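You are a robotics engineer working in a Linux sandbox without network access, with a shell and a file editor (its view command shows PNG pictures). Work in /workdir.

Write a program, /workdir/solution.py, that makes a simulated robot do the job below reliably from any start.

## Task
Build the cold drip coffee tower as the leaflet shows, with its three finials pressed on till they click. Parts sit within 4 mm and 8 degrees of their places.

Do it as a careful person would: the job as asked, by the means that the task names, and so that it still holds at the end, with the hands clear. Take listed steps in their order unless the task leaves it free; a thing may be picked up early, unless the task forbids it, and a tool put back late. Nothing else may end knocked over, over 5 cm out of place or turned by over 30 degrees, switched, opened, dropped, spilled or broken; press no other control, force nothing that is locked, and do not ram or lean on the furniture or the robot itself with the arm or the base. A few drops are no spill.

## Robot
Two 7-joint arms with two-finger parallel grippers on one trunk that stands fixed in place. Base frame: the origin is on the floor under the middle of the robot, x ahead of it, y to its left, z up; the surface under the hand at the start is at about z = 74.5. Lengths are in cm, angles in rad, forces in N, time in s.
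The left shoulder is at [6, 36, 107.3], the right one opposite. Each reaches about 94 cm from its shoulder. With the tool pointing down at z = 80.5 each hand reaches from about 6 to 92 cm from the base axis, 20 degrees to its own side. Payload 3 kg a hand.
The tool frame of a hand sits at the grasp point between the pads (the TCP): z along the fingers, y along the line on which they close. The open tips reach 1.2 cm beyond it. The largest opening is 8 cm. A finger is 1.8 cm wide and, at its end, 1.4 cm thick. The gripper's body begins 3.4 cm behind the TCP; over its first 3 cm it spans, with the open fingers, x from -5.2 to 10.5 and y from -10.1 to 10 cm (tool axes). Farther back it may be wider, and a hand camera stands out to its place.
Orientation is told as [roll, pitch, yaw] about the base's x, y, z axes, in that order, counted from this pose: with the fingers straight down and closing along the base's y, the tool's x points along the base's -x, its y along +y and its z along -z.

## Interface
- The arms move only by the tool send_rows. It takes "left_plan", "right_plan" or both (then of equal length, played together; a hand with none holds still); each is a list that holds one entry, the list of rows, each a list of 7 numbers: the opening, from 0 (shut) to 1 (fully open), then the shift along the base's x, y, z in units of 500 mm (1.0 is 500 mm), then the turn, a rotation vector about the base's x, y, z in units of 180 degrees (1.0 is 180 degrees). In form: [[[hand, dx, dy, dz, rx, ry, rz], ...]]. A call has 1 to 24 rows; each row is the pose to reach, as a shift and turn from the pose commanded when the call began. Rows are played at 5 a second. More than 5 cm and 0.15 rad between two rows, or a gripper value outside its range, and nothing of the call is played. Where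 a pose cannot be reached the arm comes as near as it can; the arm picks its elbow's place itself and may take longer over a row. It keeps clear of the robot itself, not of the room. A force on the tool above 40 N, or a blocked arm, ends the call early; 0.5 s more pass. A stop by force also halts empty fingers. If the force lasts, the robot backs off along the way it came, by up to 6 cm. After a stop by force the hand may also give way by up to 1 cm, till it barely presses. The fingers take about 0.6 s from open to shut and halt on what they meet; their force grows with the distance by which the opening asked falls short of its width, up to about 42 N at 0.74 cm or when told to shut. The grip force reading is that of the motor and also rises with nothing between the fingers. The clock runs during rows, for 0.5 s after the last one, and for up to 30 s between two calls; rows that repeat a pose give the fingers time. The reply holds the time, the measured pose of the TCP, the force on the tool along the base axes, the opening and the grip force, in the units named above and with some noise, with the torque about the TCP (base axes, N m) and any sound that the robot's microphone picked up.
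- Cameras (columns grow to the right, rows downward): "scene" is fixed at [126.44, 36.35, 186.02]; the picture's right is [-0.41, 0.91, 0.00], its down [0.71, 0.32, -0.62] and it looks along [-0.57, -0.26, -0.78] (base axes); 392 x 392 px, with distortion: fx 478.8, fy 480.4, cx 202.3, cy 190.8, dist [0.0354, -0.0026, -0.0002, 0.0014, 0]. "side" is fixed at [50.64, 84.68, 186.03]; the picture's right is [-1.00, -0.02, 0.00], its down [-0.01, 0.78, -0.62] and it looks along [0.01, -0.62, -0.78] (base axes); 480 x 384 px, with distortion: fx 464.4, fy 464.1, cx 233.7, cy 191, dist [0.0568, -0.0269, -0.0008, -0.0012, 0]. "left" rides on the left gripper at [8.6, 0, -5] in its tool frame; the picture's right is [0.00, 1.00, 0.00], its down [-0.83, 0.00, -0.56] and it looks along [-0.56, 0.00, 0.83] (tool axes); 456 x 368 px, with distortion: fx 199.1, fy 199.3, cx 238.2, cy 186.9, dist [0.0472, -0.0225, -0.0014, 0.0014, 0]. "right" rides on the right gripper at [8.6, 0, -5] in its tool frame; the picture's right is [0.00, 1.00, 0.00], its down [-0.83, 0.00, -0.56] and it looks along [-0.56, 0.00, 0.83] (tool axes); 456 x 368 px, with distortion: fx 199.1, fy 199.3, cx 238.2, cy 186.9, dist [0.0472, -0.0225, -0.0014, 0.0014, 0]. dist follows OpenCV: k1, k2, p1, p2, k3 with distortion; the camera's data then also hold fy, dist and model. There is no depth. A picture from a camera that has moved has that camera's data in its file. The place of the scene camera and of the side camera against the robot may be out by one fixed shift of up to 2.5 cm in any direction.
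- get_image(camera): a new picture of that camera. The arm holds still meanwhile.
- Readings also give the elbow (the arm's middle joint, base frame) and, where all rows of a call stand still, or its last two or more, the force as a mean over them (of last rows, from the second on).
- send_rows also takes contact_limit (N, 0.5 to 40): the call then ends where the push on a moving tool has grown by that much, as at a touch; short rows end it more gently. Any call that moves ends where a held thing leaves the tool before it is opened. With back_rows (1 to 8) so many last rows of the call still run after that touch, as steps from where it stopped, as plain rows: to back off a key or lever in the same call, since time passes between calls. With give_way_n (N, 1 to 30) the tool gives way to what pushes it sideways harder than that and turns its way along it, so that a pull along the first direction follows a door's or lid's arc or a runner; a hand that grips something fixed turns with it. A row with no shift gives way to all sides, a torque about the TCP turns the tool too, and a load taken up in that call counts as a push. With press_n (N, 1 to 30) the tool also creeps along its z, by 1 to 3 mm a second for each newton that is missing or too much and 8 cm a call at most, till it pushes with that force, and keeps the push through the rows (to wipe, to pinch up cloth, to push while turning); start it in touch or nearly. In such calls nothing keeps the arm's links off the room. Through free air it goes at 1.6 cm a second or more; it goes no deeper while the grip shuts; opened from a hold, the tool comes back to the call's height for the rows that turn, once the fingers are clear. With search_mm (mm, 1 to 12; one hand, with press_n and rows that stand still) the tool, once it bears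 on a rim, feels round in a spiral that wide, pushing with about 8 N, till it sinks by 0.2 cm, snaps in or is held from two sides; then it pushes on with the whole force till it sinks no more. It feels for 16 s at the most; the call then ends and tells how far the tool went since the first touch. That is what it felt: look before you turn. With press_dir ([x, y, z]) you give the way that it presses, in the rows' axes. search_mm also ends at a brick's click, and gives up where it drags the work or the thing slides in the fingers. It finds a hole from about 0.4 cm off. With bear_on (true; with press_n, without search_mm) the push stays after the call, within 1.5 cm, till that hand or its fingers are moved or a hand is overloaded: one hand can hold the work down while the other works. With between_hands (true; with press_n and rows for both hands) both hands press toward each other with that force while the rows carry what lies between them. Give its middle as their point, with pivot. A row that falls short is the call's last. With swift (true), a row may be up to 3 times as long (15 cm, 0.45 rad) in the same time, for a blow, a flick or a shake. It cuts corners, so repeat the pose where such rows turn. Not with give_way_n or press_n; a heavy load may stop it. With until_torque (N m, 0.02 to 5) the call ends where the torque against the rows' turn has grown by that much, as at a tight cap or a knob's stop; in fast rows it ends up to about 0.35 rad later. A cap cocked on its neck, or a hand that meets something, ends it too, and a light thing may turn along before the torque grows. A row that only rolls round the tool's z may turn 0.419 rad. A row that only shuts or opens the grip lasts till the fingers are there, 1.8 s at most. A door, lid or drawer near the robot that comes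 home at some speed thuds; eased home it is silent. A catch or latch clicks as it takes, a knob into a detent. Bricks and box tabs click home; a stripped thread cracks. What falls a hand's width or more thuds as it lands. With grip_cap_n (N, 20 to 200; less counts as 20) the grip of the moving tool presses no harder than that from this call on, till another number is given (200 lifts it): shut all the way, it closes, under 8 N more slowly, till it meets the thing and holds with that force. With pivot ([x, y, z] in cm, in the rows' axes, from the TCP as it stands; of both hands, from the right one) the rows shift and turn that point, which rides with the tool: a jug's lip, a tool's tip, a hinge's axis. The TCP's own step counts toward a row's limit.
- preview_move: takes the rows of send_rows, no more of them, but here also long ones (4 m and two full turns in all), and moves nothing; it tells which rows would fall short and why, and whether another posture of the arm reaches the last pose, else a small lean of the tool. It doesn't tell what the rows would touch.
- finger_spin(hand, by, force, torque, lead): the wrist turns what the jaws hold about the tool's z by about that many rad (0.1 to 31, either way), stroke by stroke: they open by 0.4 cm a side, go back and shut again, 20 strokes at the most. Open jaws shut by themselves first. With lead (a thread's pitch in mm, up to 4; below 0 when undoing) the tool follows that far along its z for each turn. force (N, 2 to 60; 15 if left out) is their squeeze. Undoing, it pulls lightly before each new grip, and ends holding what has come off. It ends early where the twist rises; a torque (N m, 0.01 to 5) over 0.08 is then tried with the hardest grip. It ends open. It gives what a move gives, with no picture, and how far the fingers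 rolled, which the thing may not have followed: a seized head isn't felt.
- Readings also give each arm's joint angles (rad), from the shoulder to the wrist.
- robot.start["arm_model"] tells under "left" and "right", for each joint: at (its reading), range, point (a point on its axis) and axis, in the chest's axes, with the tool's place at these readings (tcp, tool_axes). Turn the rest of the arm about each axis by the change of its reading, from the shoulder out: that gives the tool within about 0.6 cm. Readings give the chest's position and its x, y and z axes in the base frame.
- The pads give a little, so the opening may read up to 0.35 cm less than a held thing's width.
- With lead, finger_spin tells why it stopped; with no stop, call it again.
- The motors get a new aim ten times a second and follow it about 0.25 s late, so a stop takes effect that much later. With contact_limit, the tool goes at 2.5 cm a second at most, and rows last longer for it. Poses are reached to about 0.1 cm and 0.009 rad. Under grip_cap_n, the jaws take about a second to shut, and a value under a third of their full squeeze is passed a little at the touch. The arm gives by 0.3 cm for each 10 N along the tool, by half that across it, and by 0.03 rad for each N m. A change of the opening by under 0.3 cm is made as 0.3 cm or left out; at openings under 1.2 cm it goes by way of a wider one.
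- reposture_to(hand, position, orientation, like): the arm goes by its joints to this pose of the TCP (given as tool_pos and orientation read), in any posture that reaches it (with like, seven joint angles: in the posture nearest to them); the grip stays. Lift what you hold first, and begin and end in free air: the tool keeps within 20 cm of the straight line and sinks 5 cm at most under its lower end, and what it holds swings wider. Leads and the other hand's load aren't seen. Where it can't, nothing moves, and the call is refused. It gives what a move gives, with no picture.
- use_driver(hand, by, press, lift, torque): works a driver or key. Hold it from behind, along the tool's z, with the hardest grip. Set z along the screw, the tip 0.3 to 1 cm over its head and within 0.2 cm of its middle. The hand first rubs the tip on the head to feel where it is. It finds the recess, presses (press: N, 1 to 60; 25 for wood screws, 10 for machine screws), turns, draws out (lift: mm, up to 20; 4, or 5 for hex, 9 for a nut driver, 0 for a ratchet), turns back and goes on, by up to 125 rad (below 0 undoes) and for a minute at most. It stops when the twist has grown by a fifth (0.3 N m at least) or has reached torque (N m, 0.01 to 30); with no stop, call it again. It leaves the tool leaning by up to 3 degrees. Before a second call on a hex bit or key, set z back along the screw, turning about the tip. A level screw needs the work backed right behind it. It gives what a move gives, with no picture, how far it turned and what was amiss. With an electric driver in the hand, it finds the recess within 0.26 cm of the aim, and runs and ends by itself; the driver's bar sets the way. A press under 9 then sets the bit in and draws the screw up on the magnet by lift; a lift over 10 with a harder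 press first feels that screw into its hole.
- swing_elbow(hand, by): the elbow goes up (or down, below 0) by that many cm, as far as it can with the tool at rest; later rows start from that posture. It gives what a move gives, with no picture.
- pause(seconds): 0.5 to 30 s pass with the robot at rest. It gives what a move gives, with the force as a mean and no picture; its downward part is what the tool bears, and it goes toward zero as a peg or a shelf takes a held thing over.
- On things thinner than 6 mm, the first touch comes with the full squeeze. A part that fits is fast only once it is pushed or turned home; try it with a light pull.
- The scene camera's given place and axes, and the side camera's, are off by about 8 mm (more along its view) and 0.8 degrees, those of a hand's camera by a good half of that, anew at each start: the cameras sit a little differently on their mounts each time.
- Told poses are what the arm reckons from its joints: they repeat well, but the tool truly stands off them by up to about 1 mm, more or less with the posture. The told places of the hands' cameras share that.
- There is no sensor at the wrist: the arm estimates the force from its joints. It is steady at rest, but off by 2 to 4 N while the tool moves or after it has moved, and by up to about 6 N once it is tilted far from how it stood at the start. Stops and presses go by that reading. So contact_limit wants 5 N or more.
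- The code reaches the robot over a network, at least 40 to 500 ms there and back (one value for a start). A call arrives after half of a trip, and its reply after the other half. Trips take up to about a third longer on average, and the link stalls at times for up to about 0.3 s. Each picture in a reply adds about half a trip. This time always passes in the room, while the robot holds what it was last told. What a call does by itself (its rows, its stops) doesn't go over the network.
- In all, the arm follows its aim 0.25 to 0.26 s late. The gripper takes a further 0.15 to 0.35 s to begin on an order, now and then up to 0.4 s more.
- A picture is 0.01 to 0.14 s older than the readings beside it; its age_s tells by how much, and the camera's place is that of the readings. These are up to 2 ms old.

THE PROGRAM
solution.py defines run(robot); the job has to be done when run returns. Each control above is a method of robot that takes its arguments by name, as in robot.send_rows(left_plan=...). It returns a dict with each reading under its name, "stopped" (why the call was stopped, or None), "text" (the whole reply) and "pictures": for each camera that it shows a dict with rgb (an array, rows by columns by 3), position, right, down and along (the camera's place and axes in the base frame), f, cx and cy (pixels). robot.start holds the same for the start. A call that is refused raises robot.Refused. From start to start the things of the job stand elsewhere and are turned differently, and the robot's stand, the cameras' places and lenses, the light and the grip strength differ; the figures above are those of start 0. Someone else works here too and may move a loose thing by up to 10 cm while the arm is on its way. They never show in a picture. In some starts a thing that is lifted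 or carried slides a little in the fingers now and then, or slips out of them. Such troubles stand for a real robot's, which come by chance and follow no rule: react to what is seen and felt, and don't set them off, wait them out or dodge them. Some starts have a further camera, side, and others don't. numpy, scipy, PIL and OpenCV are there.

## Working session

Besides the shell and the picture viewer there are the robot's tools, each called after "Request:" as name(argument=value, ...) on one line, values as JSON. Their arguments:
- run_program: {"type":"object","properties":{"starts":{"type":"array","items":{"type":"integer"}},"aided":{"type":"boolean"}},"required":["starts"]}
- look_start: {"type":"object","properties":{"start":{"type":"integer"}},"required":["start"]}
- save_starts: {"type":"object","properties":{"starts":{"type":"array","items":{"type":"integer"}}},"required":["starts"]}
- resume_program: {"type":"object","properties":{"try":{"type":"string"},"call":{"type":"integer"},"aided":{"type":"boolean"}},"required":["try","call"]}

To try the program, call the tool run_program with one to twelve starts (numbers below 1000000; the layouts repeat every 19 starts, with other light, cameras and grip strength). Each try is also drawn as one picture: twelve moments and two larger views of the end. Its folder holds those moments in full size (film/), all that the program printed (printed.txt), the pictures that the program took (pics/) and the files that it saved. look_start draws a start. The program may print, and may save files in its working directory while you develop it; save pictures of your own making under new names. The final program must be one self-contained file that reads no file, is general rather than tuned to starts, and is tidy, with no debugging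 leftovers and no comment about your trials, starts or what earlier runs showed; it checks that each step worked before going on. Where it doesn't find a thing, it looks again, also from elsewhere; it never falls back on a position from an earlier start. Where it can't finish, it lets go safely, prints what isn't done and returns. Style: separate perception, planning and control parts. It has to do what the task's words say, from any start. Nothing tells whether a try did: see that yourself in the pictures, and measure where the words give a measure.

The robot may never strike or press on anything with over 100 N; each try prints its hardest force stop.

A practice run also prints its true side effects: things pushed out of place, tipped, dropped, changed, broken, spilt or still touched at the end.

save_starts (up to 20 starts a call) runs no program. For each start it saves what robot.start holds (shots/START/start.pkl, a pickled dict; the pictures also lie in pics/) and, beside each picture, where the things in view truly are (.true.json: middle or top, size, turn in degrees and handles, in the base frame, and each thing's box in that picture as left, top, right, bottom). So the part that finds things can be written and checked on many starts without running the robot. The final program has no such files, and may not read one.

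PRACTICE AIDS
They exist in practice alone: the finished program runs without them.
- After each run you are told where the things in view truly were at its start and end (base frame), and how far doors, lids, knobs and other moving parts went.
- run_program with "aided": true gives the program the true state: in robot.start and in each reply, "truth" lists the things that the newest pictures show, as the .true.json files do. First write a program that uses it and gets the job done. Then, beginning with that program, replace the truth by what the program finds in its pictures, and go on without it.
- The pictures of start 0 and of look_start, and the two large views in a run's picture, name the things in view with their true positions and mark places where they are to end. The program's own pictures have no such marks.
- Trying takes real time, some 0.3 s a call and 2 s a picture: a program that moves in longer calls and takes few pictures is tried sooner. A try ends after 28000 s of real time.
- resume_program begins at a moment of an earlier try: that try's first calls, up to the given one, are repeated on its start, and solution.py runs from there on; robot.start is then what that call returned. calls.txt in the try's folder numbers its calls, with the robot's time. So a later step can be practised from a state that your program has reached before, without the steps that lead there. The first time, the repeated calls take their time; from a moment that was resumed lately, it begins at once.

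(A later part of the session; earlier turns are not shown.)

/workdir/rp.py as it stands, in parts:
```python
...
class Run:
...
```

```bash
cd /workdir && cat src/l_build.py
```

```text
NOMINAL_TABLE = 74.5
TOUCH = 6.0  # the push at which a feeling move ends
SURVEY_HEIGHT = 33.5
SURVEY_POSES = [(58, 10, 0, 10), (36, 10, 0, 5), (36, 42, 0, 5), (58, 45, 0, 10), (62, 55, -80, 0),
                (70, 32, -150, 0), (45, 50, -70, 10), (45, 8, 60, 5), (66, 12, 50, 15)]  # x, y, yaw, pitch of the left hand


class Builder:
    """Takes the leaflet's steps one by one, and keeps track of where everything is."""

    def __init__(self, robot):
        self.robot = robot
        self.arms = [Arm(robot, "left"), Arm(robot, "right")]
        self.bench, self.tower, self.active = Bench(NOMINAL_TABLE), None, None
        self.last_seen = []  # parts that have gone missing, where they were

    # ---- Getting about ---------------------------------------------------------------

    def travel(self, arm, end, then=None):
        """Goes to a pose by a clear path, such that the arm can go on straight to another."""
        hand = hand_spheres(arm.gap, arm.load)
        paths = routes(arm.chain, arm.joints, arm.pose, end, hand, self.bench.obstacles(), self.bench.height, then)
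        for path in itertools.islice(paths, 5):
            if arm.can_follow(path if then is None else np.r_[path, [then]]):
                stopped = arm.play(path)
                if stopped or not arm.is_at(end):
                    raise Mishap(f"the {arm.side} arm was held up: {stopped}")
                return True
        return False

    def park(self, arm):
        pose = make_pose([32, 52 * arm.sign, self.bench.height + 37.5], TOOL_DOWN)
        if not arm.is_at(pose) and not self.travel(arm, pose):
            arm.go(shifted(arm.pose, max(0, self.bench.height + 48 - arm.pose[2, 3]) * UP))
            arm.reposture(shifted(pose, 10 * UP))
            arm.go(pose)
        if np.abs(arm.joints - arm.chain.reach(pose[None])[0][0]).max() > 0.6:
            arm.reposture(pose)

    def use(self, arm):
        """Only one arm works at a time; the other waits at its side."""
        if self.active is not arm:
            self.park(self.arms[arm is self.arms[0]])
            self.active = arm
        return arm

    def arm_for(self, point):
        return self.use(self.active if self.active and abs(point[1]) < 8 else self.arms[int(point[1] < 0)])

    # ---- Looking ---------------------------------------------------------------------

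    def look_at(self, arm, targets, count, choices=(), earlier=()):
        """Pictures of some points from several sides, with the first of the tool's axes that will do."""
        hand, views = hand_spheres(arm.gap, arm.load), []
        for axes in [*choices] if arm.load else [*choices, *[tool_axes(yaw) for yaw in (0, 1.2, -1.2, 2.2, -2.2)]]:
            tools = viewpoints(arm.chain, axes, targets, hand, arm.load, self.bench.obstacles(), self.bench.height,
                               count - len(views), [view.eye for view in [*earlier, *views]])
            views += [arm.look() for tool in tools[::-1] if self.travel(arm, tool)]
            if len(views) == count:
                break
        return views

    def sweep(self, arm, shift=0 * UP):
        """Pictures of the arm's half of the table from above."""
        views = []
        self.use(arm).set_gap(arm.WIDEST)
        for x, y, yaw, pitch in SURVEY_POSES:
            pose = make_pose([x, y * arm.sign, self.bench.height + SURVEY_HEIGHT] + shift,
                             tool_axes(np.radians(yaw) * arm.sign, np.radians(pitch)))
            poses = shifted(pose, np.outer([0, 6, 12], UP))
            clear = hand_gaps(poses, hand_spheres(arm.gap), self.bench.obstacles(), self.bench.height).min(1) > 2.5
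            if clear.any() and self.travel(arm, poses[clear][0]):
                views.append(arm.look())
        return views

    def survey(self):
        """Finds how the cameras sit, and what is on the table."""
        for arm in self.arms:
            arm.go(shifted(arm.pose, max(0, NOMINAL_TABLE + SURVEY_HEIGHT - arm.pose[2, 3]) * UP))
        views, heights = [], []
        for arm in self.arms:
            own = self.sweep(arm)
            arm.mount, height = calibrate(own, NOMINAL_TABLE)
            views += own
            heights.append(height)
        self.bench = survey_bench(views, float(np.mean(heights)))

    def known(self, kind):
        return [part for part in self.bench.parts if part.kind is kind]

    def loose(self, kind=None):
        return [part for part in self.bench.parts if kind in (None, part.kind) and part not in self.tower.parts()]

    def lose(self, part):
        if part in self.bench.parts:
            self.bench.parts.remove(part)
        self.last_seen.append(part)

    def search_near(self, part):
        """Looks round the place where a part was last seen."""
        kind, centre = part.kind, np.r_[part.centre[:2], self.bench.height + 3]
        arm = self.arm_for(centre)
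        around = lattice(*[np.linspace(-13, 13, 5)] * 2, [0]).reshape(-1, 3)
        views = self.look_at(arm, centre + around, 4)
        reach = kind.reach + 18
        found = find_parts({kind: 1}, views, self.bench, self.bench.things(), centre[:2] - reach, centre[:2] + reach)
        self.bench.parts += found

    def search_table(self):
        """Looks over the whole table for the parts that are missing, from other places than before."""
        shift = np.r_[RANDOM.uniform(-5, 5, 2), 0]
        views = [view for arm in self.arms for view in self.sweep(arm, shift)]
        for part in self.loose() if self.tower else []:
            if is_gone(part, views, self.bench):
                self.bench.parts.remove(part)
        wanted = {kind: count - len(self.known(kind)) for kind, count in CONTENTS.items()}
        low, high = self.bench.outline.min(0), self.bench.outline.max(0)
        self.bench.parts += find_parts(wanted, views, self.bench, self.bench.things(), low, high)

    def catch_up(self):
        """Looks for the parts that have gone missing, so that the hands keep clear of them."""
        while self.last_seen:
            self.search_near(self.last_seen.pop())

    def inspect(self, arm, part, choices=()):
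        """Takes close pictures of a part, and corrects its pose."""
        skin = to_world(part.pose, part.kind.skin[::1 + len(part.kind.skin) // 40])
        views = self.look_at(arm, skin, 2 if part.kind in (SHORT_POST, LONG_POST, DECK) else 3, choices)
        if len(views) < 2:
            raise Mishap(f"the {arm.side} hand gets no view of the {part.kind.name}")
        found = find_again(part, views, self.bench)
        if found is None:
            self.lose(part)
            raise Mishap(f"the {part.kind.name} is not where it was")
        part.pose, part.score = found.pose, found.score
        gone = [other for other in (self.loose() if self.tower else []) if is_gone(other, views, self.bench)]
        for other in gone:
            self.lose(other)
        if gone:
            raise Mishap(f"the {gone[0].kind.name} has been moved")
        return views

    # ---- Picking and placing ---------------------------------------------------------

    def planner(self, part, seats, coming=()):
        favour = [0 if arm is self.active else 0.7 for arm in self.arms]
        return Planner(part, seats, self.tower, self.bench, [arm.chain for arm in self.arms], favour, coming)

    def confirm(self, part, views):
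        """Checks that the newest view shows the part where the others did, and refines its pose."""
        things = self.bench.things(part)
        motion, share = fit_parts([part], views[-1:], things, spring([0.3, 0.3, 0.02], 0.01))
        drift = np.linalg.norm(to_world(motion, part.centre[None])[0] - part.centre)
        if drift > 0.4 or share < 0.25 or is_gone(part, views[-1:], self.bench):
            raise Mishap(f"the {part.kind.name} has shifted")
        motion, _ = fit_parts([part], views, things, spring(0.2, 0.05), FINE)
        part.pose = levelled(Part(part.kind, motion @ part.pose), views, self.bench, things).pose

    def pick(self, arm, part, take, views):
        kind, grip = part.kind, inverse(part.pose) @ take
        retreat = retreat_of(kind, grip)
        arm.set_gap(open_gap(kind))
        if not self.travel(arm, drawn_back(take, retreat), take):
            raise Mishap(f"the {arm.side} arm finds no way to the {kind.name}")
        try:
            views = [*views, arm.look()]
            self.confirm(part, views)
            take = part.pose @ grip
            if not arm.is_at(drawn_back(take, retreat), 0.15):
                arm.go(drawn_back(take, retreat))
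            arm.go(take, 0.45, contact_limit=TOUCH + 1)
            if not arm.is_at(take, 0.3):
                raise Mishap(f"the fingers met something at the {kind.name}")
            views.append(arm.look())
            self.confirm(part, views)
            arm.set_gap(0)
            if abs(arm.gap - grip_width(kind) + 0.1) > 0.45:
                raise Mishap(f"the fingers closed to {arm.gap} cm on the {kind.name}")
        except Mishap:
            arm.set_gap(open_gap(kind))
            arm.go(drawn_back(take, retreat), 1.5)
            raise
        arm.load = squared_up(Part(kind, inverse(views[-1].tool) @ part.pose))
        self.bench.parts.remove(part)
        self.leave_stand(part)
        arm.go(shifted(arm.pose, LIFT * UP), 1.0)

    def leave_stand(self, part):
        """Posts come on pegs and decks on battens, which stay behind."""
        floor = self.bench.floor(part.centre)
        if part.kind in STANDS and part.axis[2] > 0.99 and floor > self.bench.height:
            self.bench.stands.append(Part(STANDS[part.kind], make_pose(np.r_[part.centre[:2], floor])))

    def carry(self, arm, goal, above, targets=None):
        """Brings the load over its goal, with pictures of the targets on the way. Gives the pictures."""
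        tools = placements(arm.load, goal, arm.pose, arm.chain, self.bench.obstacles(), self.bench.height)
        for tool in tools[:6]:
            if self.travel(arm, shifted(tool, above * UP), tool):
                views = [arm.look()]
                if targets is not None:
                    views += self.look_at(arm, targets, 2, [tool[:3, :3]], views)
                    if not self.travel(arm, shifted(tool, above * UP), tool):
                        continue
                return views
        raise Mishap(f"the {arm.side} arm finds no way to carry the {arm.load.kind.name}")

    def lower(self, arm, goal, entry):
        """Lets the load down on its goal till it bears. Gives how far above the goal it has stopped."""
        target = aligned(arm.load, goal, arm.pose)
        arm.go(shifted(target, (entry + 0.7) * UP), 1.0)
        for _ in range(2):
            arm.look()
            if arm.is_at(shifted(target, (entry + 0.7) * UP), 0.03):
                break
            arm.go(shifted(target, (entry + 0.7) * UP))
        return self.sink(arm, target)

    def sink(self, arm, target):
        arm.go(shifted(arm.pose, (target[2, 3] - 0.6 - arm.pose[2, 3]) * UP), 0.22, contact_limit=TOUCH)
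        return arm.pose[2, 3] - target[2, 3]

    def insert(self, arm, seat):
        """Sets the load into its seat, and feels for the way in if it bears on a rim."""
        for _ in range(3):
            views = self.carry(arm, self.tower.goal(seat), seat.entry + 2.5, guide_points(self.tower, seat))
            self.follow_tower(seat, views)
            arm.load = fit_load(arm.load, views, self.bench.things())
            goal = self.tower.goal(seat)
            left = self.lower(arm, goal, seat.entry)
            for _ in range(2):
                if left > 0.3:
                    target = shifted(arm.pose, -left * UP)
                    arm.stand(5, press_n=9, search_mm=4, press_dir=[0, 0, -1])
                    arm.go(shifted(arm.pose, 0.3 * UP))
                    left = self.sink(arm, target)
            if abs(left) <= 0.35:
                return
            arm.go(shifted(arm.pose, (seat.entry + 2.5 - left) * UP), 1.0)
        raise Mishap(f"the {seat.kind.name} does not go in")

    def follow_tower(self, seat, views):
        fit_tower(self.tower, seat, views, self.bench)

    def release(self, arm):
        """Opens the hand and draws it back. Gives the part where it was let go."""
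        part = Part(arm.load.kind, arm.pose @ arm.load.pose)
        retreat = retreat_of(part.kind, inverse(arm.load.pose))
        arm.load = None
        arm.set_gap(open_gap(part.kind))
        self.bench.parts.append(part)
        arm.go(drawn_back(arm.pose, retreat), 1.0)
        return part

    def check_seat(self, arm, part, seat):
        """Makes sure from pictures that a part that was let go sits in its seat."""
        views = [arm.look()]
        skin = to_world(part.pose, part.kind.skin[::1 + len(part.kind.skin) // 40])
        views += self.look_at(arm, skin, 1, [arm.pose[:3, :3]], views)
        goal, things = self.tower.goal(seat), self.bench.things(part)
        start = Part(part.kind, shifted(part.pose, (goal[2, 3] - part.pose[2, 3]) * UP))
        motion, share = fit_parts([start], views, things, spring([0.2, 0.2, 0.1], 0.03))
        part.pose = motion @ start.pose
        ideal = Part(part.kind, goal)
        if share < 0.25 or np.linalg.norm(part.centre - ideal.centre) > 0.4 or angle_between(part.axis, UP) > 0.12:
            raise Mishap(f"the {part.kind.name} does not sit in its place")
        part.pose = shifted(goal, (part.centre - ideal.centre) * [1, 1, 0])
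        seat.part = part

    def put_by(self, arm, goal):
        """Sets the load down on the table."""
        views = self.carry(arm, goal, LIFT)
        arm.load = fit_load(arm.load, views, self.bench.things())
        self.lower(arm, goal, 0.5)
        return self.release(arm)

    def shift(self, part, seats, coming=()):
        """Makes one move with a part: into a seat, or to a place from which it will go in better."""
        rough = self.planner(part, seats, coming).direct()
        if np.isfinite(rough.cost):
            arm, choices = self.use(self.arms[rough.arm]), [swing(rough.take[:3, 2], -UP) @ rough.take[:3, :3]]
        else:
            arm, choices = self.arm_for(part.centre), []
        views = self.inspect(arm, part, choices)
        planner = self.planner(part, seats, coming)
        move = planner.by_way_of_a_rest() if coming else planner.best()
        if not np.isfinite(move.cost):
            raise Mishap(f"no grip was found for the {part.kind.name}")
        if self.arms[move.arm] is not arm:
            arm = self.use(self.arms[move.arm])
            grip = inverse(part.pose) @ move.take
            before = part.pose
            views = self.inspect(arm, part)
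            move.take = aligned(Part(part.kind, inverse(grip)), part.pose, before @ grip)
        self.pick(arm, part, move.take, views)
        if move.seat:
            self.insert(arm, move.seat)
            self.check_seat(arm, self.release(arm), move.seat)
        else:
            self.put_by(arm, move.goal)

    def press(self, seat):
        """Presses a finial home with the shut fingertips."""
        top = seat.part.pose[:3, 3] + (FINIAL.height + 1.2) * UP
        arm = self.use(self.active)
        arm.set_gap(0)
        axes = swing(arm.pose[:3, 2], -UP) @ arm.pose[:3, :3]
        tools = make_pose(top, turn(np.outer(np.arange(12) * np.pi / 6, UP)) @ axes)
        costs = posture_costs(arm.chain, tools, self.bench.obstacles(), self.bench.height)
        costs += 0.2 * np.abs(twist_between(arm.pose, tools))
        if not any(self.travel(arm, shifted(tool, 2.5 * UP), tool) for tool in tools[np.argsort(costs)[:4]]):
            raise Mishap("the arm finds no way to press a finial")
        snaps = arm.snaps
        arm.look()
        self.sink(arm, make_pose(top))
        arm.stand(10, press_n=30)
        for _ in range(6):
            if arm.snaps == snaps and arm.go(shifted(arm.pose, -0.15 * UP), 0.05):
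                break
        seat.pressed = arm.snaps > snaps
        arm.go(shifted(arm.pose, 4.5 * UP), 1.0)
        if not seat.pressed:
            raise Mishap("a finial did not click")

    # ---- The job ---------------------------------------------------------------------

    def recover(self):
        """After a mishap, brings the hands into a state from which a step can begin anew."""
        for arm in self.arms:
            if arm.load and arm.gap < grip_width(arm.load.kind) - 0.7:
                self.lose(Part(arm.load.kind, arm.pose @ arm.load.pose))
                arm.load = None
            if arm.load:
                part = Part(arm.load.kind, arm.pose @ arm.load.pose)
                planner = self.planner(part, [])
                if not any(self.try_put_by(arm, pose) for spot in planner.free_spots(3)
                           for pose, _, _ in planner.rest_poses(spot)):
                    raise Mishap(f"no place was found to put down the {part.kind.name}")

    def try_put_by(self, arm, goal):
        if not placements(arm.load, goal, arm.pose, arm.chain, self.bench.obstacles(), self.bench.height):
            return False
        self.put_by(arm, goal)
        return True

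    def persist(self, done, action, tries):
        """Repeats an action till its aim is reached."""
        for _ in range(tries):
            if done():
                break
            try:
                self.recover()
                self.catch_up()
                action()
            except (Mishap, self.robot.Refused) as mishap:
                print(f"Trying again: {mishap}")
        return done()

    def find_base(self):
        if not self.known(BASE):
            return self.search_table()
        base = self.known(BASE)[0]
        self.inspect(self.arm_for(base.centre), base)
        self.tower = Tower(base)

    def make_room(self):
        """Moves parts away from the base where the tower would later keep the hands from them."""
        for number, step in enumerate(self.tower.steps):
            coming = [Part(seat.kind, self.tower.goal(seat)) for seat in itertools.chain(*self.tower.steps[:number])]
            for part in self.loose(step[0].kind):
                if coming and self.tower.distance(part.centre) < 22:
                    self.persist(lambda: part not in self.bench.parts or part in self.checked,
                                 lambda: self.clear_away(part, step, coming), 4)

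    def clear_away(self, part, step, coming):
        if part.kind is FINIAL:
            self.inspect(self.arm_for(part.centre), part)
        planner = self.planner(part, step, coming)
        if planner.onward_cost(part.pose) > planner.FAIR_COST + 2 and np.isfinite(planner.by_way_of_a_rest().cost):
            self.shift(part, step, coming)
        self.checked.append(part)

    def advance(self, step):
        """Does the next thing towards finishing a step."""
        kind, free = step[0].kind, [seat for seat in step if not seat.part]
        unpressed = [seat for seat in step if seat.part and kind is FINIAL and not seat.pressed]
        if unpressed:
            self.press(unpressed[0])
        elif self.loose(kind):
            here = self.active.pose[:3, 3]
            self.shift(min(self.loose(kind), key=lambda part: 100 * round(part.axis[2]) + np.linalg.norm(part.centre - here)), free)
        else:
            self.search_table()

    @staticmethod
    def finished(step):
        return all(seat.part and (seat.pressed or seat.kind is not FINIAL) for seat in step)

    def build(self):
        self.survey()
        if not self.persist(lambda: self.tower, self.find_base, 5):
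            return
        if any(len(self.known(kind)) < count for kind, count in CONTENTS.items()):
            self.search_table()
        self.checked = []
        self.make_room()
        for step in self.tower.steps:
            if not self.persist(lambda: self.finished(step), lambda: self.advance(step), 6 + 4 * len(step)):
                return

    def leave(self):
        """Puts down what is still held, takes the hands away and tells what isn't done."""
        self.persist(lambda: not any(arm.load for arm in self.arms), lambda: None, 2)
        for arm in sorted(self.arms, key=lambda arm: arm is not self.active):
            self.park(arm)
        undone = [step[0].kind.name for step in self.tower.steps if not self.finished(step)] if self.tower else ["all"]
        print(f"Not done: {', '.join(undone)}." if undone else "The tower is built.")


def run(robot):
    builder = Builder(robot)
    try:
        builder.build()
    except (Mishap, robot.Refused) as mishap:
        print(f"Giving up: {mishap}")
    builder.leave()
```

```bash
cd /workdir && cat devtail.py rp.py lg.sh mk.py; cat dev.py
```

```text
# DEV ----------------------------------------------------------------------------------
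import time as _t, pickle as _p, traceback as _tb, builtins as _b
np.set_printoptions(precision=2, suppress=True, linewidth=200)
_N={'drip tower base':BASE,'drip carafe':CARAFE,'short tower post':SHORT_POST,'long tower post':LONG_POST,'tower deck':DECK,'grounds glass':GROUNDS_GLASS,'filter stone':STONE,'water flask':FLASK,'flask lid':LID,'finial':FINIAL}
_KN={v:k for k,v in list(globals().items()) if isinstance(v,Kind)}
_S=dict(truth=[],n=0,t=0,log=[],calls=0,f=None,b=None)
def _w(*a):
    print(f"{_S['t']:.0f}s c{_S['calls']} p{_S['n']}",*a,file=_S['f'],flush=True)
def _pk(p): return p and (_KN[p.kind],p.pose.copy(),p.score)
def _err(p):
    T=[t for t in _S['truth'] if _N.get(t['name']) is p.kind]
    if not T: return f'{p.centre} t{np.degrees(np.arccos(np.clip(p.axis[2],-1,1))):.0f} s{p.score:.2f} notruth'
    t=min(T,key=lambda t:np.linalg.norm(p.centre-t['centre']))
    s=f"{p.centre} err{p.centre-t['centre']} t{np.degrees(np.arccos(np.clip(p.axis[2],-1,1))):.1f}/{t['tilt']} s{p.score:.2f}"
    if p.kind.keyed: s+=f" dyaw{(np.degrees(np.arctan2(p.pose[1,0],p.pose[0,0]))-t['yaw']-90+60)%120-60:.1f}"
    return s
class _R:
    def __init__(s,r): s.r=r; s.start=r.start; s.Refused=r.Refused
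    def __getattr__(s,k):
        def f(**kw):
            try: o=getattr(s.r,k)(**kw)
            except s.Refused as e: _w('REFUSED',k,e); raise
            _S['calls']+=1; _S['t']=o.get('time_s',_S['t'])
            if k=='get_image':
                t=o.get('truth') or []; _S['truth']=t['things'] if isinstance(t,dict) else t
                _S['pic']={a:b for a,b in o['pictures'][kw['camera']].items() if a!='rgb'}
            ex=[x for x in o['text'].split('\n') if x and not x.startswith(('left_','right_','chest','time_s','left joints','right joints','stopped','every row','stops so far'))] if k!='get_image' else []
            if o['stopped'] or ex:
                side='left' if 'left_plan' in kw else 'right'
                _w('   ',k,(o['stopped'] or '')[:90],str(ex)[:230],o.get(side+'_tool_pos'),o.get(side+'_force'),o.get(side+'_finger_gap'))
            if k=='reposture_to': _w('REPOSTURE',kw['hand'])
            return o
        return f
def _hook(c,name,after=None,before=None):
    o=getattr(c,name) if isinstance(c,type) else c[name]
    def f(*a,**k):
        if before: before(*a,**k)
        r=o(*a,**k)
        if after: after(r,*a,**k)
        return r
    if isinstance(c,type): setattr(c,name,f)
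    else: c[name]=f
def _look(v,arm):
    v.n=_S['n']; _S['n']+=1
    _S['log'].append(dict(ev='view',n=v.n,side=arm.side,pic=_S['pic'],mount=arm.mount,gap=arm.gap,load=_pk(arm.load),truth=_S['truth'],joints=arm.joints,call=_S['calls']))
def _ev(ev,views=(),**k):
    B=_S['b']; bench=B.bench
    _S['log'].append(dict(ev=ev,views=[v.n for v in views],parts=[_pk(p) for p in bench.parts],fix=[_pk(p) if isinstance(p,Part) else (p.pose,p.section,p.half_width) for p in bench.fixtures],
        mats=[(p.pose,p.section,p.half_width) for p in bench.mats],outline=bench.outline,height=bench.height,bare=bench.bare if ev=='survey' else None,
        seats=[bench.parts.index(s.part) if s.part in bench.parts else None for s in B.tower.seats] if B.tower else None,**k))
def _held(arm): return Part(arm.load.kind,arm.pose@arm.load.pose,arm.load.score)
_hook(Arm,'look',_look)
_hook(Builder,'__init__',lambda r,b,robot:_S.update(b=b))
_hook(Builder,'survey',lambda r,b:(_ev('survey'),_w('survey',b.bench.height,[(p.kind.name[:5],round(p.score,2)) for p in b.bench.parts+b.bench.fixtures if isinstance(p,Part)])))
_hook(globals(),'find_again',before=lambda p,v,bench:_ev('inspect',v,part=bench.parts.index(p)),after=lambda r,p,v,bench:_w('inspect',p.kind.name,len(v),_err(r) if r else 'NONE','moved %.1f'%np.linalg.norm(r.centre-p.centre) if r else ''))
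_hook(Builder,'confirm',before=lambda b,p,v:_ev('confirm',v,part=b.bench.parts.index(p)),after=lambda r,b,p,v:_w('  confirm',_err(p)))
_hook(Builder,'pick',before=lambda b,arm,p,take,v:_w('PICK',p.kind.name,arm.side,'lean %.0f'%np.degrees(angle_between(take[:3,2],-UP)),'slant %.0f'%np.degrees(angle_between(take[:3,2],-p.axis))),after=lambda r,b,arm,*a:_w('  gap',arm.gap,'q',arm.joints))
_hook(Builder,'follow_tower',before=lambda b,seat,v:_ev('tower',v,seat=b.tower.seats.index(seat)),after=lambda r,b,seat,v:_w('  tower',[_err(s.part) for s in seat.supports][:1]))
_hook(globals(),'fit_load',before=lambda l,v,th:_ev('load',v,load=_pk(l)),after=lambda r,l,v,th:_w('  load',r.pose[:3,3]-l.pose[:3,3],np.degrees(rotvec(r.pose[:3,:3]@l.pose[:3,:3].T)),'s%.2f'%r.score))
_hook(Builder,'sink',before=lambda b,arm,t:arm.load and _w('  over',_err(_held(arm)),'lean %.0f'%np.degrees(angle_between(arm.pose[:3,2],-UP))),after=lambda r,b,arm,t:_w('  left %.2f'%r))
_hook(Builder,'check_seat',after=lambda r,b,arm,p,s:_w('SEATED',p.kind.name,_err(p),'cpu %.0f'%_t.process_time()))
_hook(Builder,'put_by',after=lambda r,b,arm,g:_w('PUTBY',r.kind.name,r.centre,r.axis))
_hook(Builder,'search_near',after=lambda r,b,p:_w('search_near',p.kind.name,[_err(q) for q in b.known(p.kind)]))
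_hook(Builder,'search_table',after=lambda r,b:(_ev('search'),_w('search_table',{k.name:len(b.known(k)) for k in CONTENTS if len(b.known(k))<CONTENTS[k]})))
_hook(Builder,'travel',after=lambda r,b,arm,end,then=None:r or _w('NOWAY',arm.side,arm.pose[:3,3],end[:3,3],end[:3,2],arm.joints))
_hook(Mishap,'__init__',lambda r,s,msg:_w('MISHAP',msg))
_run=run
def run(robot):
    _S['f']=open('dev.txt','w')
    try: _run(_R(robot))
    except Exception: _w(_tb.format_exc()); print(_tb.format_exc()[-600:])
    _w('END cpu %.0f'%_t.process_time()); _p.dump(_S['log'],open('log.pkl','wb'))
from dev import *
import glob,functools
class Run:
    def __init__(s,d):
        s.d='runs/'+d; s.L=pickle.load(open(s.d+'/log.pkl','rb')); s.V=[l for l in s.L if l['ev']=='view']; s.E=[l for l in s.L if l['ev']!='view']
        s.F=sorted([f for f in glob.glob(s.d+'/pics/*.png') if not os.path.basename(f).startswith('000')],key=lambda f:int(os.path.basename(f).split('_')[0]))
        assert len(s.F)==len(s.V),(len(s.F),len(s.V))
    def view(s,n):
        l=s.V[n]; v=m.View(dict(l['pic'],rgb=np.ascontiguousarray(cv2.imread(s.F[n])[...,::-1])),l['mount'],l['gap'],part(l['load'])); v.n=n; v.truth=l['truth']; v.side=l['side']; return v
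    def views(s,e): return [s.view(n) for n in e['views']]
    def bench(s,e):
        B=m.Bench(e['height'],e['outline']); B.mats=[m.Prism(*x) for x in e['mats']]; B.parts=[part(p) for p in e['parts']]
        B.fixtures=[part(x) if isinstance(x[0],str) else m.Prism(*x) for x in e['fix']]; B.bare=s.E[0]['bare']; return B
    def tower(s,e,B):
        T=m.Tower(B.parts[e['seats'][0]])
        for seat,i in zip(T.seats,e['seats']): seat.part=None if i is None else B.parts[i]
        return T
    def events(s,ev,kind=None):
        return [e for e in s.E if e['ev']==ev and (kind is None or (e['load'] if ev=='load' else e['parts'][e['part']])[0]==kind)]
def part(p): return p and m.Part(getattr(m,p[0]),p[1].copy(),p[2])
#!/bin/bash
# usage: lg.sh dir [grep pattern]
grep -v "as much as was asked" runs/$1/dev.txt | grep -v "send_rows  \['stops so far[^']*'\]" | sed 's/; the commanded pose is now the measured one//; s/stopped in row//' | grep -E "${2:-.}" | cut -c1-${3:-170}
import glob,sys
s=''.join(open(f).read() for f in sorted(glob.glob('/workdir/src/*.py')))
open('/workdir/main.py','w').write(s)
if 'dev' in sys.argv: open('/workdir/solution.py','w').write(s+open('/workdir/devtail.py').read())
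if 'final' in sys.argv: open('/workdir/solution.py','w').write(s)
import main as m,pickle,numpy as np,os,cv2
from lay import truth
np.set_printoptions(precision=2,suppress=True,linewidth=170)
STARTS=(1,2,3,5,6,8,9,10,14,15,16,18)
def survey(n,tags=('survey',)):
    L=pickle.load(open(f'/workdir/runs/009_start{n}/log.pkl','rb')); out={}
    f=f'/workdir/cache/m{n}.pkl'; os.makedirs('/workdir/cache',exist_ok=True)
    if not os.path.exists(f):
        pickle.dump({s:m.calibrate([m.View(l['pic']) for l in L if l['side']==s and l['tag']=='survey'],74.5) for s in('left','right')},open(f,'wb'))
    M=pickle.load(open(f,'rb'))
    return {s:[m.View(l['pic'],M[s][0]) for l in L if l['side']==s and l['tag'] in tags] for s in M}
KINDS={'drip tower base':m.BASE,'drip carafe':m.CARAFE,'short tower post':m.SHORT_POST,'long tower post':m.LONG_POST,'tower deck':m.DECK,'grounds glass':m.GROUNDS_GLASS,'filter stone':m.STONE,'water flask':m.FLASK,'flask lid':m.LID,'finial':m.FINIAL}
def tpart(t):
    k=KINDS[t['name']];y=np.radians(t['yaw']);tl=np.radians(t['tilt'])
    R=m.turn(m.UP*y)@m.turn(m.EX*tl)@m.turn(m.UP*np.pi/2)
    return m.Part(k,m.make_pose(np.array(t['centre'])-R@k.middle,R))
def tparts(T): return [tpart(t) for t in (T['things'] if isinstance(T,dict) else T) if t['name'] in KINDS]
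def crop(view,parts,things=(),size=220,focus=None,pad=1.25):
    p=focus or parts[0]; c=view.project(p.centre[None])[0]; r=max(14,p.reach*pad*view.focal[0]/((p.centre-view.eye)@view.pose[:3,2]))
    s=size/(2*r); A=np.array([[s,0,size/2-s*c[0]],[0,s,size/2-s*c[1]]])
    im=cv2.warpAffine(np.ascontiguousarray(view.rgb[...,::-1]),A,(size,size),flags=cv2.INTER_CUBIC)
    for q in parts:
        pts,_=m.visible_contour([q],np.eye(4),view,[t for t in things if t is not q])
        for u in view.project(pts) if len(pts) else []:
            u=A@[*u,1]; cv2.circle(im,(int(u[0]*16),int(u[1]*16)),10,(255,0,255) if q is p else (255,255,0),-1,cv2.LINE_AA,4)
    return im
def facing(V,p,n):
    o=[v for v in V if v.shows(v.project(p.centre[None]))[0]]
    return sorted(o,key=lambda v:np.linalg.norm(v.eye-p.centre))[:n]
from sheet import sheet

PAL=np.array([[60,90,130],[120,200,200],[160,0,160],[255,0,0],[0,128,255],[0,255,255],[255,255,0],[255,255,255]],'f')
def paint(c): return np.clip(c.astype('f')@PAL/(255 if c.dtype==np.uint8 else 1),0,255).astype('u1')
def report(B,P):
    s=''
    for k in list(m.CONTENTS)+[m.HOLDER]:
        F=[p for p in B.parts+B.fixtures if getattr(p,'kind',0) is k];s+=k.name[:2]+k.name[-1]+':'
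        for p in F:
            d=min([np.linalg.norm(p.centre-q.centre) for q in P if q.kind is k]+[99]);tl=np.degrees(np.arccos(p.axis[2]))
            s+=f'{p.score*100:.0f}'+(f'/{d:.1f}' if .25<d<3 or (d>3 and k not in(m.FINIAL,m.HOLDER)) else '')+(f'/t{tl:.0f}' if tl>5 else '')+' '
        if len(F)<m.CONTENTS.get(k,2): s+='MISSING '
    return s
def dbg(C):
    o=[]
    for p in sorted(C,key=lambda p:-p.score):
        if sum(q.kind is p.kind and np.linalg.norm(q.centre-p.centre)<3 for q in o)<1 and sum(q.kind is p.kind for q in o)<5:o.append(p)
    print(' '.join(f'{p.kind.name[:4]}({p.centre[0]:.0f},{p.centre[1]:.0f},{p.centre[2]:.0f} t{np.degrees(np.arccos(p.axis[2])):.0f}){p.score*100:.0f}' for p in o))
```

```bash
cd /workdir && ./lg.sh 010_start12 . 200 | awk '/p18[0-9]|p19[0-9]|p20[0-9]/' | head -50; python - <<'E'
from rp import *
R=Run('010_start12')
for n in range(180,196):
    v=R.V[n]; t=[x for x in v['truth'] if 'flask' in x['name'] and 'lid' not in x['name']]
    print(n,v['side'],np.round(v['pic']['position'],1),[(x['centre'],x['tilt'],x['yaw']) for x in t])
E
```

```text
748s c637 p182   tower ['[36.67 -1.65 94.75] err[-0.03  0.15 -0.15] t0.0/0 s0.00']
748s c637 p182   load [-0.23  0.01  0.19] [-0.03 -1.59 -0.01] s0.44
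752s c642 p184   over [ 36.65  -1.65 103.42] err[-5.65  9.25  1.32] t0.0/0 s0.44 lean 17
754s c643 p184   left -0.01
760s c649 p186 SEATED finial [ 36.61  -1.68 102.  ] err[-5.69  9.22 -0.1 ] t0.0/0 s0.00 cpu 72
766s c654 p187   left 0.24
769s c655 p187     send_rows  ['heard: snap'] [36.75, -1.53, 104.28] [-0.3, -1.3, 30.9] 0.0
780s c665 p190 inspect flask 3 [ 60.25 -49.18  80.39] err[ 0.05  0.12 -0.01] t0.0/0 s0.43 moved 0.1
780s c665 p190 PICK flask right lean 0 slant 0
785s c669 p191 MISHAP the flask has shifted
792s c679 p194 inspect flask 3 NONE 
792s c679 p194 MISHAP the flask is not where it was
803s c691 p198 search_near flask ['[ 60.98 -59.32  77.23] err[ 0.08 -0.02 -0.27] t89.2/91 s0.48']
812s c700 p201 inspect flask 3 [ 60.9  -59.06  77.49] err[-0.    0.24 -0.01] t90.0/91 s0.41 moved 0.4
812s c700 p201 PICK flask right lean 45 slant 45
816s c703 p202   confirm [ 60.92 -59.22  77.49] err[ 0.02  0.08 -0.01] t90.0/91 s0.41
820s c705 p203   confirm [ 60.92 -59.21  77.49] err[ 0.02  0.09 -0.01] t90.0/91 s0.41
824s c707 p203   gap 5.81 q [-0.31  0.93 -0.44  1.42  0.87  1.57  0.46]
824s c708 p203     preview_move  ['right hand would fall short: row 15, 16, 17, 18, 19, 20, 21 (row 15: joint 2, 7 at its end (1 is at the shoulder); short by 0.8 cm and 1.571 rad; another posture of 
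824s c709 p203     preview_move  ['right hand would fall short: row 14, 15, 16, 17, 18, 19, 20, 21 (row 14: joint 2, 7 at its end (1 is at the shoulder); short by 0.8 cm and 1.553 rad; another posture
824s c710 p203     preview_move  ['right hand would fall short: row 15, 16, 17, 18, 19, 20, 21 (row 15: joint 2, 7 at its end (1 is at the shoulder); short by 0.8 cm and 1.571 rad; another posture of 
824s c711 p203     preview_move  ['right hand would fall short: row 14, 15, 16, 17, 18, 19, 20, 21 (row 14: joint 2, 7 at its end (1 is at the shoulder); short by 1.3 cm and 1.641 rad; another posture
824s c712 p203     preview_move  ['right hand would fall short: row 14, 15, 16, 17, 18, 19 (row 14: joint 2, 7 at its end (1 is at the shoulder); short by 1.1 cm and 1.414 rad; another posture of the 
824s c712 p203 NOWAY right [ 61.3  -63.61  81.49] [ 42.24  -4.5  113.56] [-0.46 -0.54 -0.7 ] [-0.31  0.93 -0.44  1.42  0.87  1.57  0.46]
824s c713 p203     preview_move  ['right hand would fall short: row 15, 16, 17, 18, 19, 20, 21, 22 (row 15: joint 2, 7 at its end (1 is at the shoulder); short by 1.3 cm and 1.658 rad; another posture
824s c714 p203     preview_move  ['right hand would fall short: row 15, 16, 17, 18, 19, 20, 21 (row 15: joint 2, 7 at its end (1 is at the shoulder); short by 1.1 cm and 1.396 rad; another posture of 
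824s c715 p203     preview_move  ['right hand would fall short: row 15, 16, 17, 18, 19, 20, 21 (row 15: joint 2, 7 at its end (1 is at the shoulder); short by 1.0 cm and 1.658 rad; another posture of 
824s c716 p203     preview_move  ['right hand would fall short: row 15, 16, 17, 18, 19 (row 15: joint 2, 7 at its end (1 is at the shoulder); short by 0.8 cm and 1.344 rad; another posture of the arm 
824s c717 p203     preview_move  ['right hand would fall short: row 16, 17, 18, 19, 20, 21, 22 (row 16: joint 2, 7 at its end (1 is at the shoulder); short by 1.2 cm and 1.501 rad; another posture of 
824s c717 p203 NOWAY right [ 61.3  -63.61  81.49] [ 42.25  -4.51 113.56] [-0.58 -0.41 -0.7 ] [-0.31  0.93 -0.44  1.42  0.87  1.57  0.46]
824s c718 p203     preview_move  ['right hand would fall short: row 16, 17, 18, 19, 20, 21, 24 (row 16: joint 2, 7 at its end (1 is at the shoulder); short by 0.9 cm and 1.396 rad; another posture of 
824s c719 p203     preview_move  ['right hand would fall short: row 16, 17, 18, 19, 20, 21, 22, 23, 24 (row 16: joint 2, 7 at its end (1 is at the shoulder); short by 0.9 cm and 1.606 rad; another pos
824s c720 p203     preview_move  ['right hand would fall short: row 16, 17, 18, 19, 20, 21, 22, 23, 24 (row 16: joint 2, 7 at its end (1 is at the shoulder); short by 1.1 cm and 1.693 rad; another pos
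824s c721 p203     preview_move  ['right hand would fall short: row 16, 17, 18, 19, 20, 21, 22, 23, 24 (row 16: joint 2, 7 at its end (1 is at the shoulder); short by 1.0 cm and 1.693 rad; another pos
824s c722 p203     preview_move  ['right hand would fall short: row 16, 17, 18, 19, 20, 21, 22, 23, 24 (row 16: joint 2, 7 at its end (1 is at the shoulder); short by 1.1 cm and 1.134 rad; another pos
824s c722 p203 NOWAY right [ 61.3  -63.61  81.49] [ 42.25  -4.52 113.56] [-0.67 -0.24 -0.7 ] [-0.31  0.93 -0.44  1.42  0.87  1.57  0.46]
824s c723 p203     preview_move  ['right hand would fall short: row 17, 18, 19, 20, 21, 22, 23, 24 (row 17: joint 2, 7 at its end (1 is at the shoulder); short by 0.9 cm and 1.414 rad; another posture
824s c724 p203     preview_move  ['right hand would fall short: row 17, 18, 19, 20, 21, 22, 23, 24 (row 17: joint 2, 7 at its end (1 is at the shoulder); short by 1.1 cm and 1.588 rad; another posture
824s c725 p203     preview_move  ['right hand would fall short: row 16, 17, 18, 19, 20, 21, 22, 23, 24 (row 16: joint 2, 7 at its end (1 is at the shoulder); short by 0.9 cm and 1.344 rad; another pos
824s c726 p203     preview_move  ['right hand would fall short: row 16, 17, 18, 19, 20, 21, 22, 23, 24 (row 16: joint 2, 7 at its end (1 is at the shoulder); short by 1.2 cm and 1.641 rad; another pos
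824s c727 p203     preview_move  ['right hand would fall short: row 17, 18, 19, 20, 21, 22, 23, 24 (row 17: joint 2, 7 at its end (1 is at the shoulder); short by 0.9 cm and 1.484 rad; another posture
824s c727 p203 NOWAY right [ 61.3  -63.61  81.49] [ 42.26  -4.53 113.56] [-0.71 -0.06 -0.7 ] [-0.31  0.93 -0.44  1.42  0.87  1.57  0.46]
824s c728 p203     preview_move  ['right hand would fall short: row 18, 19, 20, 21, 22, 23, 24 (row 18: joint 2, 7 at its end (1 is at the shoulder); short by 1.2 cm and 1.484 rad; another posture of 
824s c729 p203     preview_move  ['right hand would fall short: row 17, 18, 19, 20, 21, 22, 23, 24 (row 17: joint 2, 7 at its end (1 is at the shoulder); short by 1.1 cm and 1.763 rad; another posture
824s c730 p203     preview_move  ['right hand would fall short: row 17, 18, 19, 20, 21, 22, 23, 24 (row 17: joint 2, 7 at its end (1 is at the shoulder); short by 0.9 cm and 1.431 rad; another posture
824s c731 p203     preview_move  ['right hand would fall short: row 17, 18, 19, 20, 21, 22, 23, 24 (row 17: joint 2, 7 at its end (1 is at the shoulder); short by 1.1 cm and 1.693 rad; another posture
824s c732 p203     preview_move  ['right hand would fall short: row 18, 19, 20, 21, 22, 23, 24 (row 18: joint 2, 7 at its end (1 is at the shoulder); short by 1.1 cm and 1.518 rad; another posture of 
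824s c732 p203 NOWAY right [ 61.3  -63.61  81.49] [ 42.26  -4.54 113.56] [-0.7   0.12 -0.7 ] [-0.31  0.93 -0.44  1.42  0.87  1.57  0.46]
824s c733 p203     preview_move  ['right hand would fall short: row 18, 19, 20, 21, 22, 23, 24 (row 18: joint 2, 7 at its end (1 is at the shoulder); short by 1.1 cm and 1.728 rad; another posture of 
824s c734 p203     preview_move  ['right hand would fall short: row 18, 19, 20, 21, 22, 23, 24 (row 18: joint 2, 7 at its end (1 is at the shoulder); short by 1.4 cm and 1.815 rad; another posture of 
180 right [ 40.   -8.3 114.8] [([60.2, -49.3, 80.4], 0, -103.0)]
181 right [ 37.4   2.  113.2] [([60.2, -49.3, 80.4], 0, -103.0)]
182 right [ 30.7  -4.7 111.9] [([60.2, -49.3, 80.4], 0, -103.0)]
183 right [ 30.6  -4.7 111.9] [([60.2, -49.3, 80.4], 0, -103.0)]
184 right [ 31.5  -4.2 113.5] [([60.2, -49.3, 80.4], 0, -103.0)]
185 right [ 36.5   4.5 112.2] [([60.2, -49.3, 80.4], 0, -103.0)]
186 right [ 28.9  -5.6 111.8] [([60.2, -49.3, 80.4], 0, -103.0)]
187 right [ 53.9 -52.8  95. ] [([60.2, -49.3, 80.4], 0, -103.0)]
188 right [ 60.7 -55.6  91.9] [([60.2, -49.3, 80.4], 0, -103.0)]
189 right [ 52.7 -46.3  90.9] [([60.2, -49.3, 80.4], 0, -103.0)]
190 right [ 52.8 -53.5  94.5] [([60.9, -59.3, 77.5], 91, -179.0)]
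191 right [ 57.1 -45.9  99.1] [([60.9, -59.3, 77.5], 91, -179.0)]
192 right [ 49.1 -45.   95.4] [([60.9, -59.3, 77.5], 91, -179.0)]
193 right [ 58.7 -55.8  98.5] [([60.9, -59.3, 77.5], 91, -179.0)]
194 right [ 39.9 -49.1 100.8] [([60.9, -59.3, 77.5], 91, -179.0)]
195 right [ 47.6 -33.3 100.9] [([60.9, -59.3, 77.5], 91, -179.0)]
```

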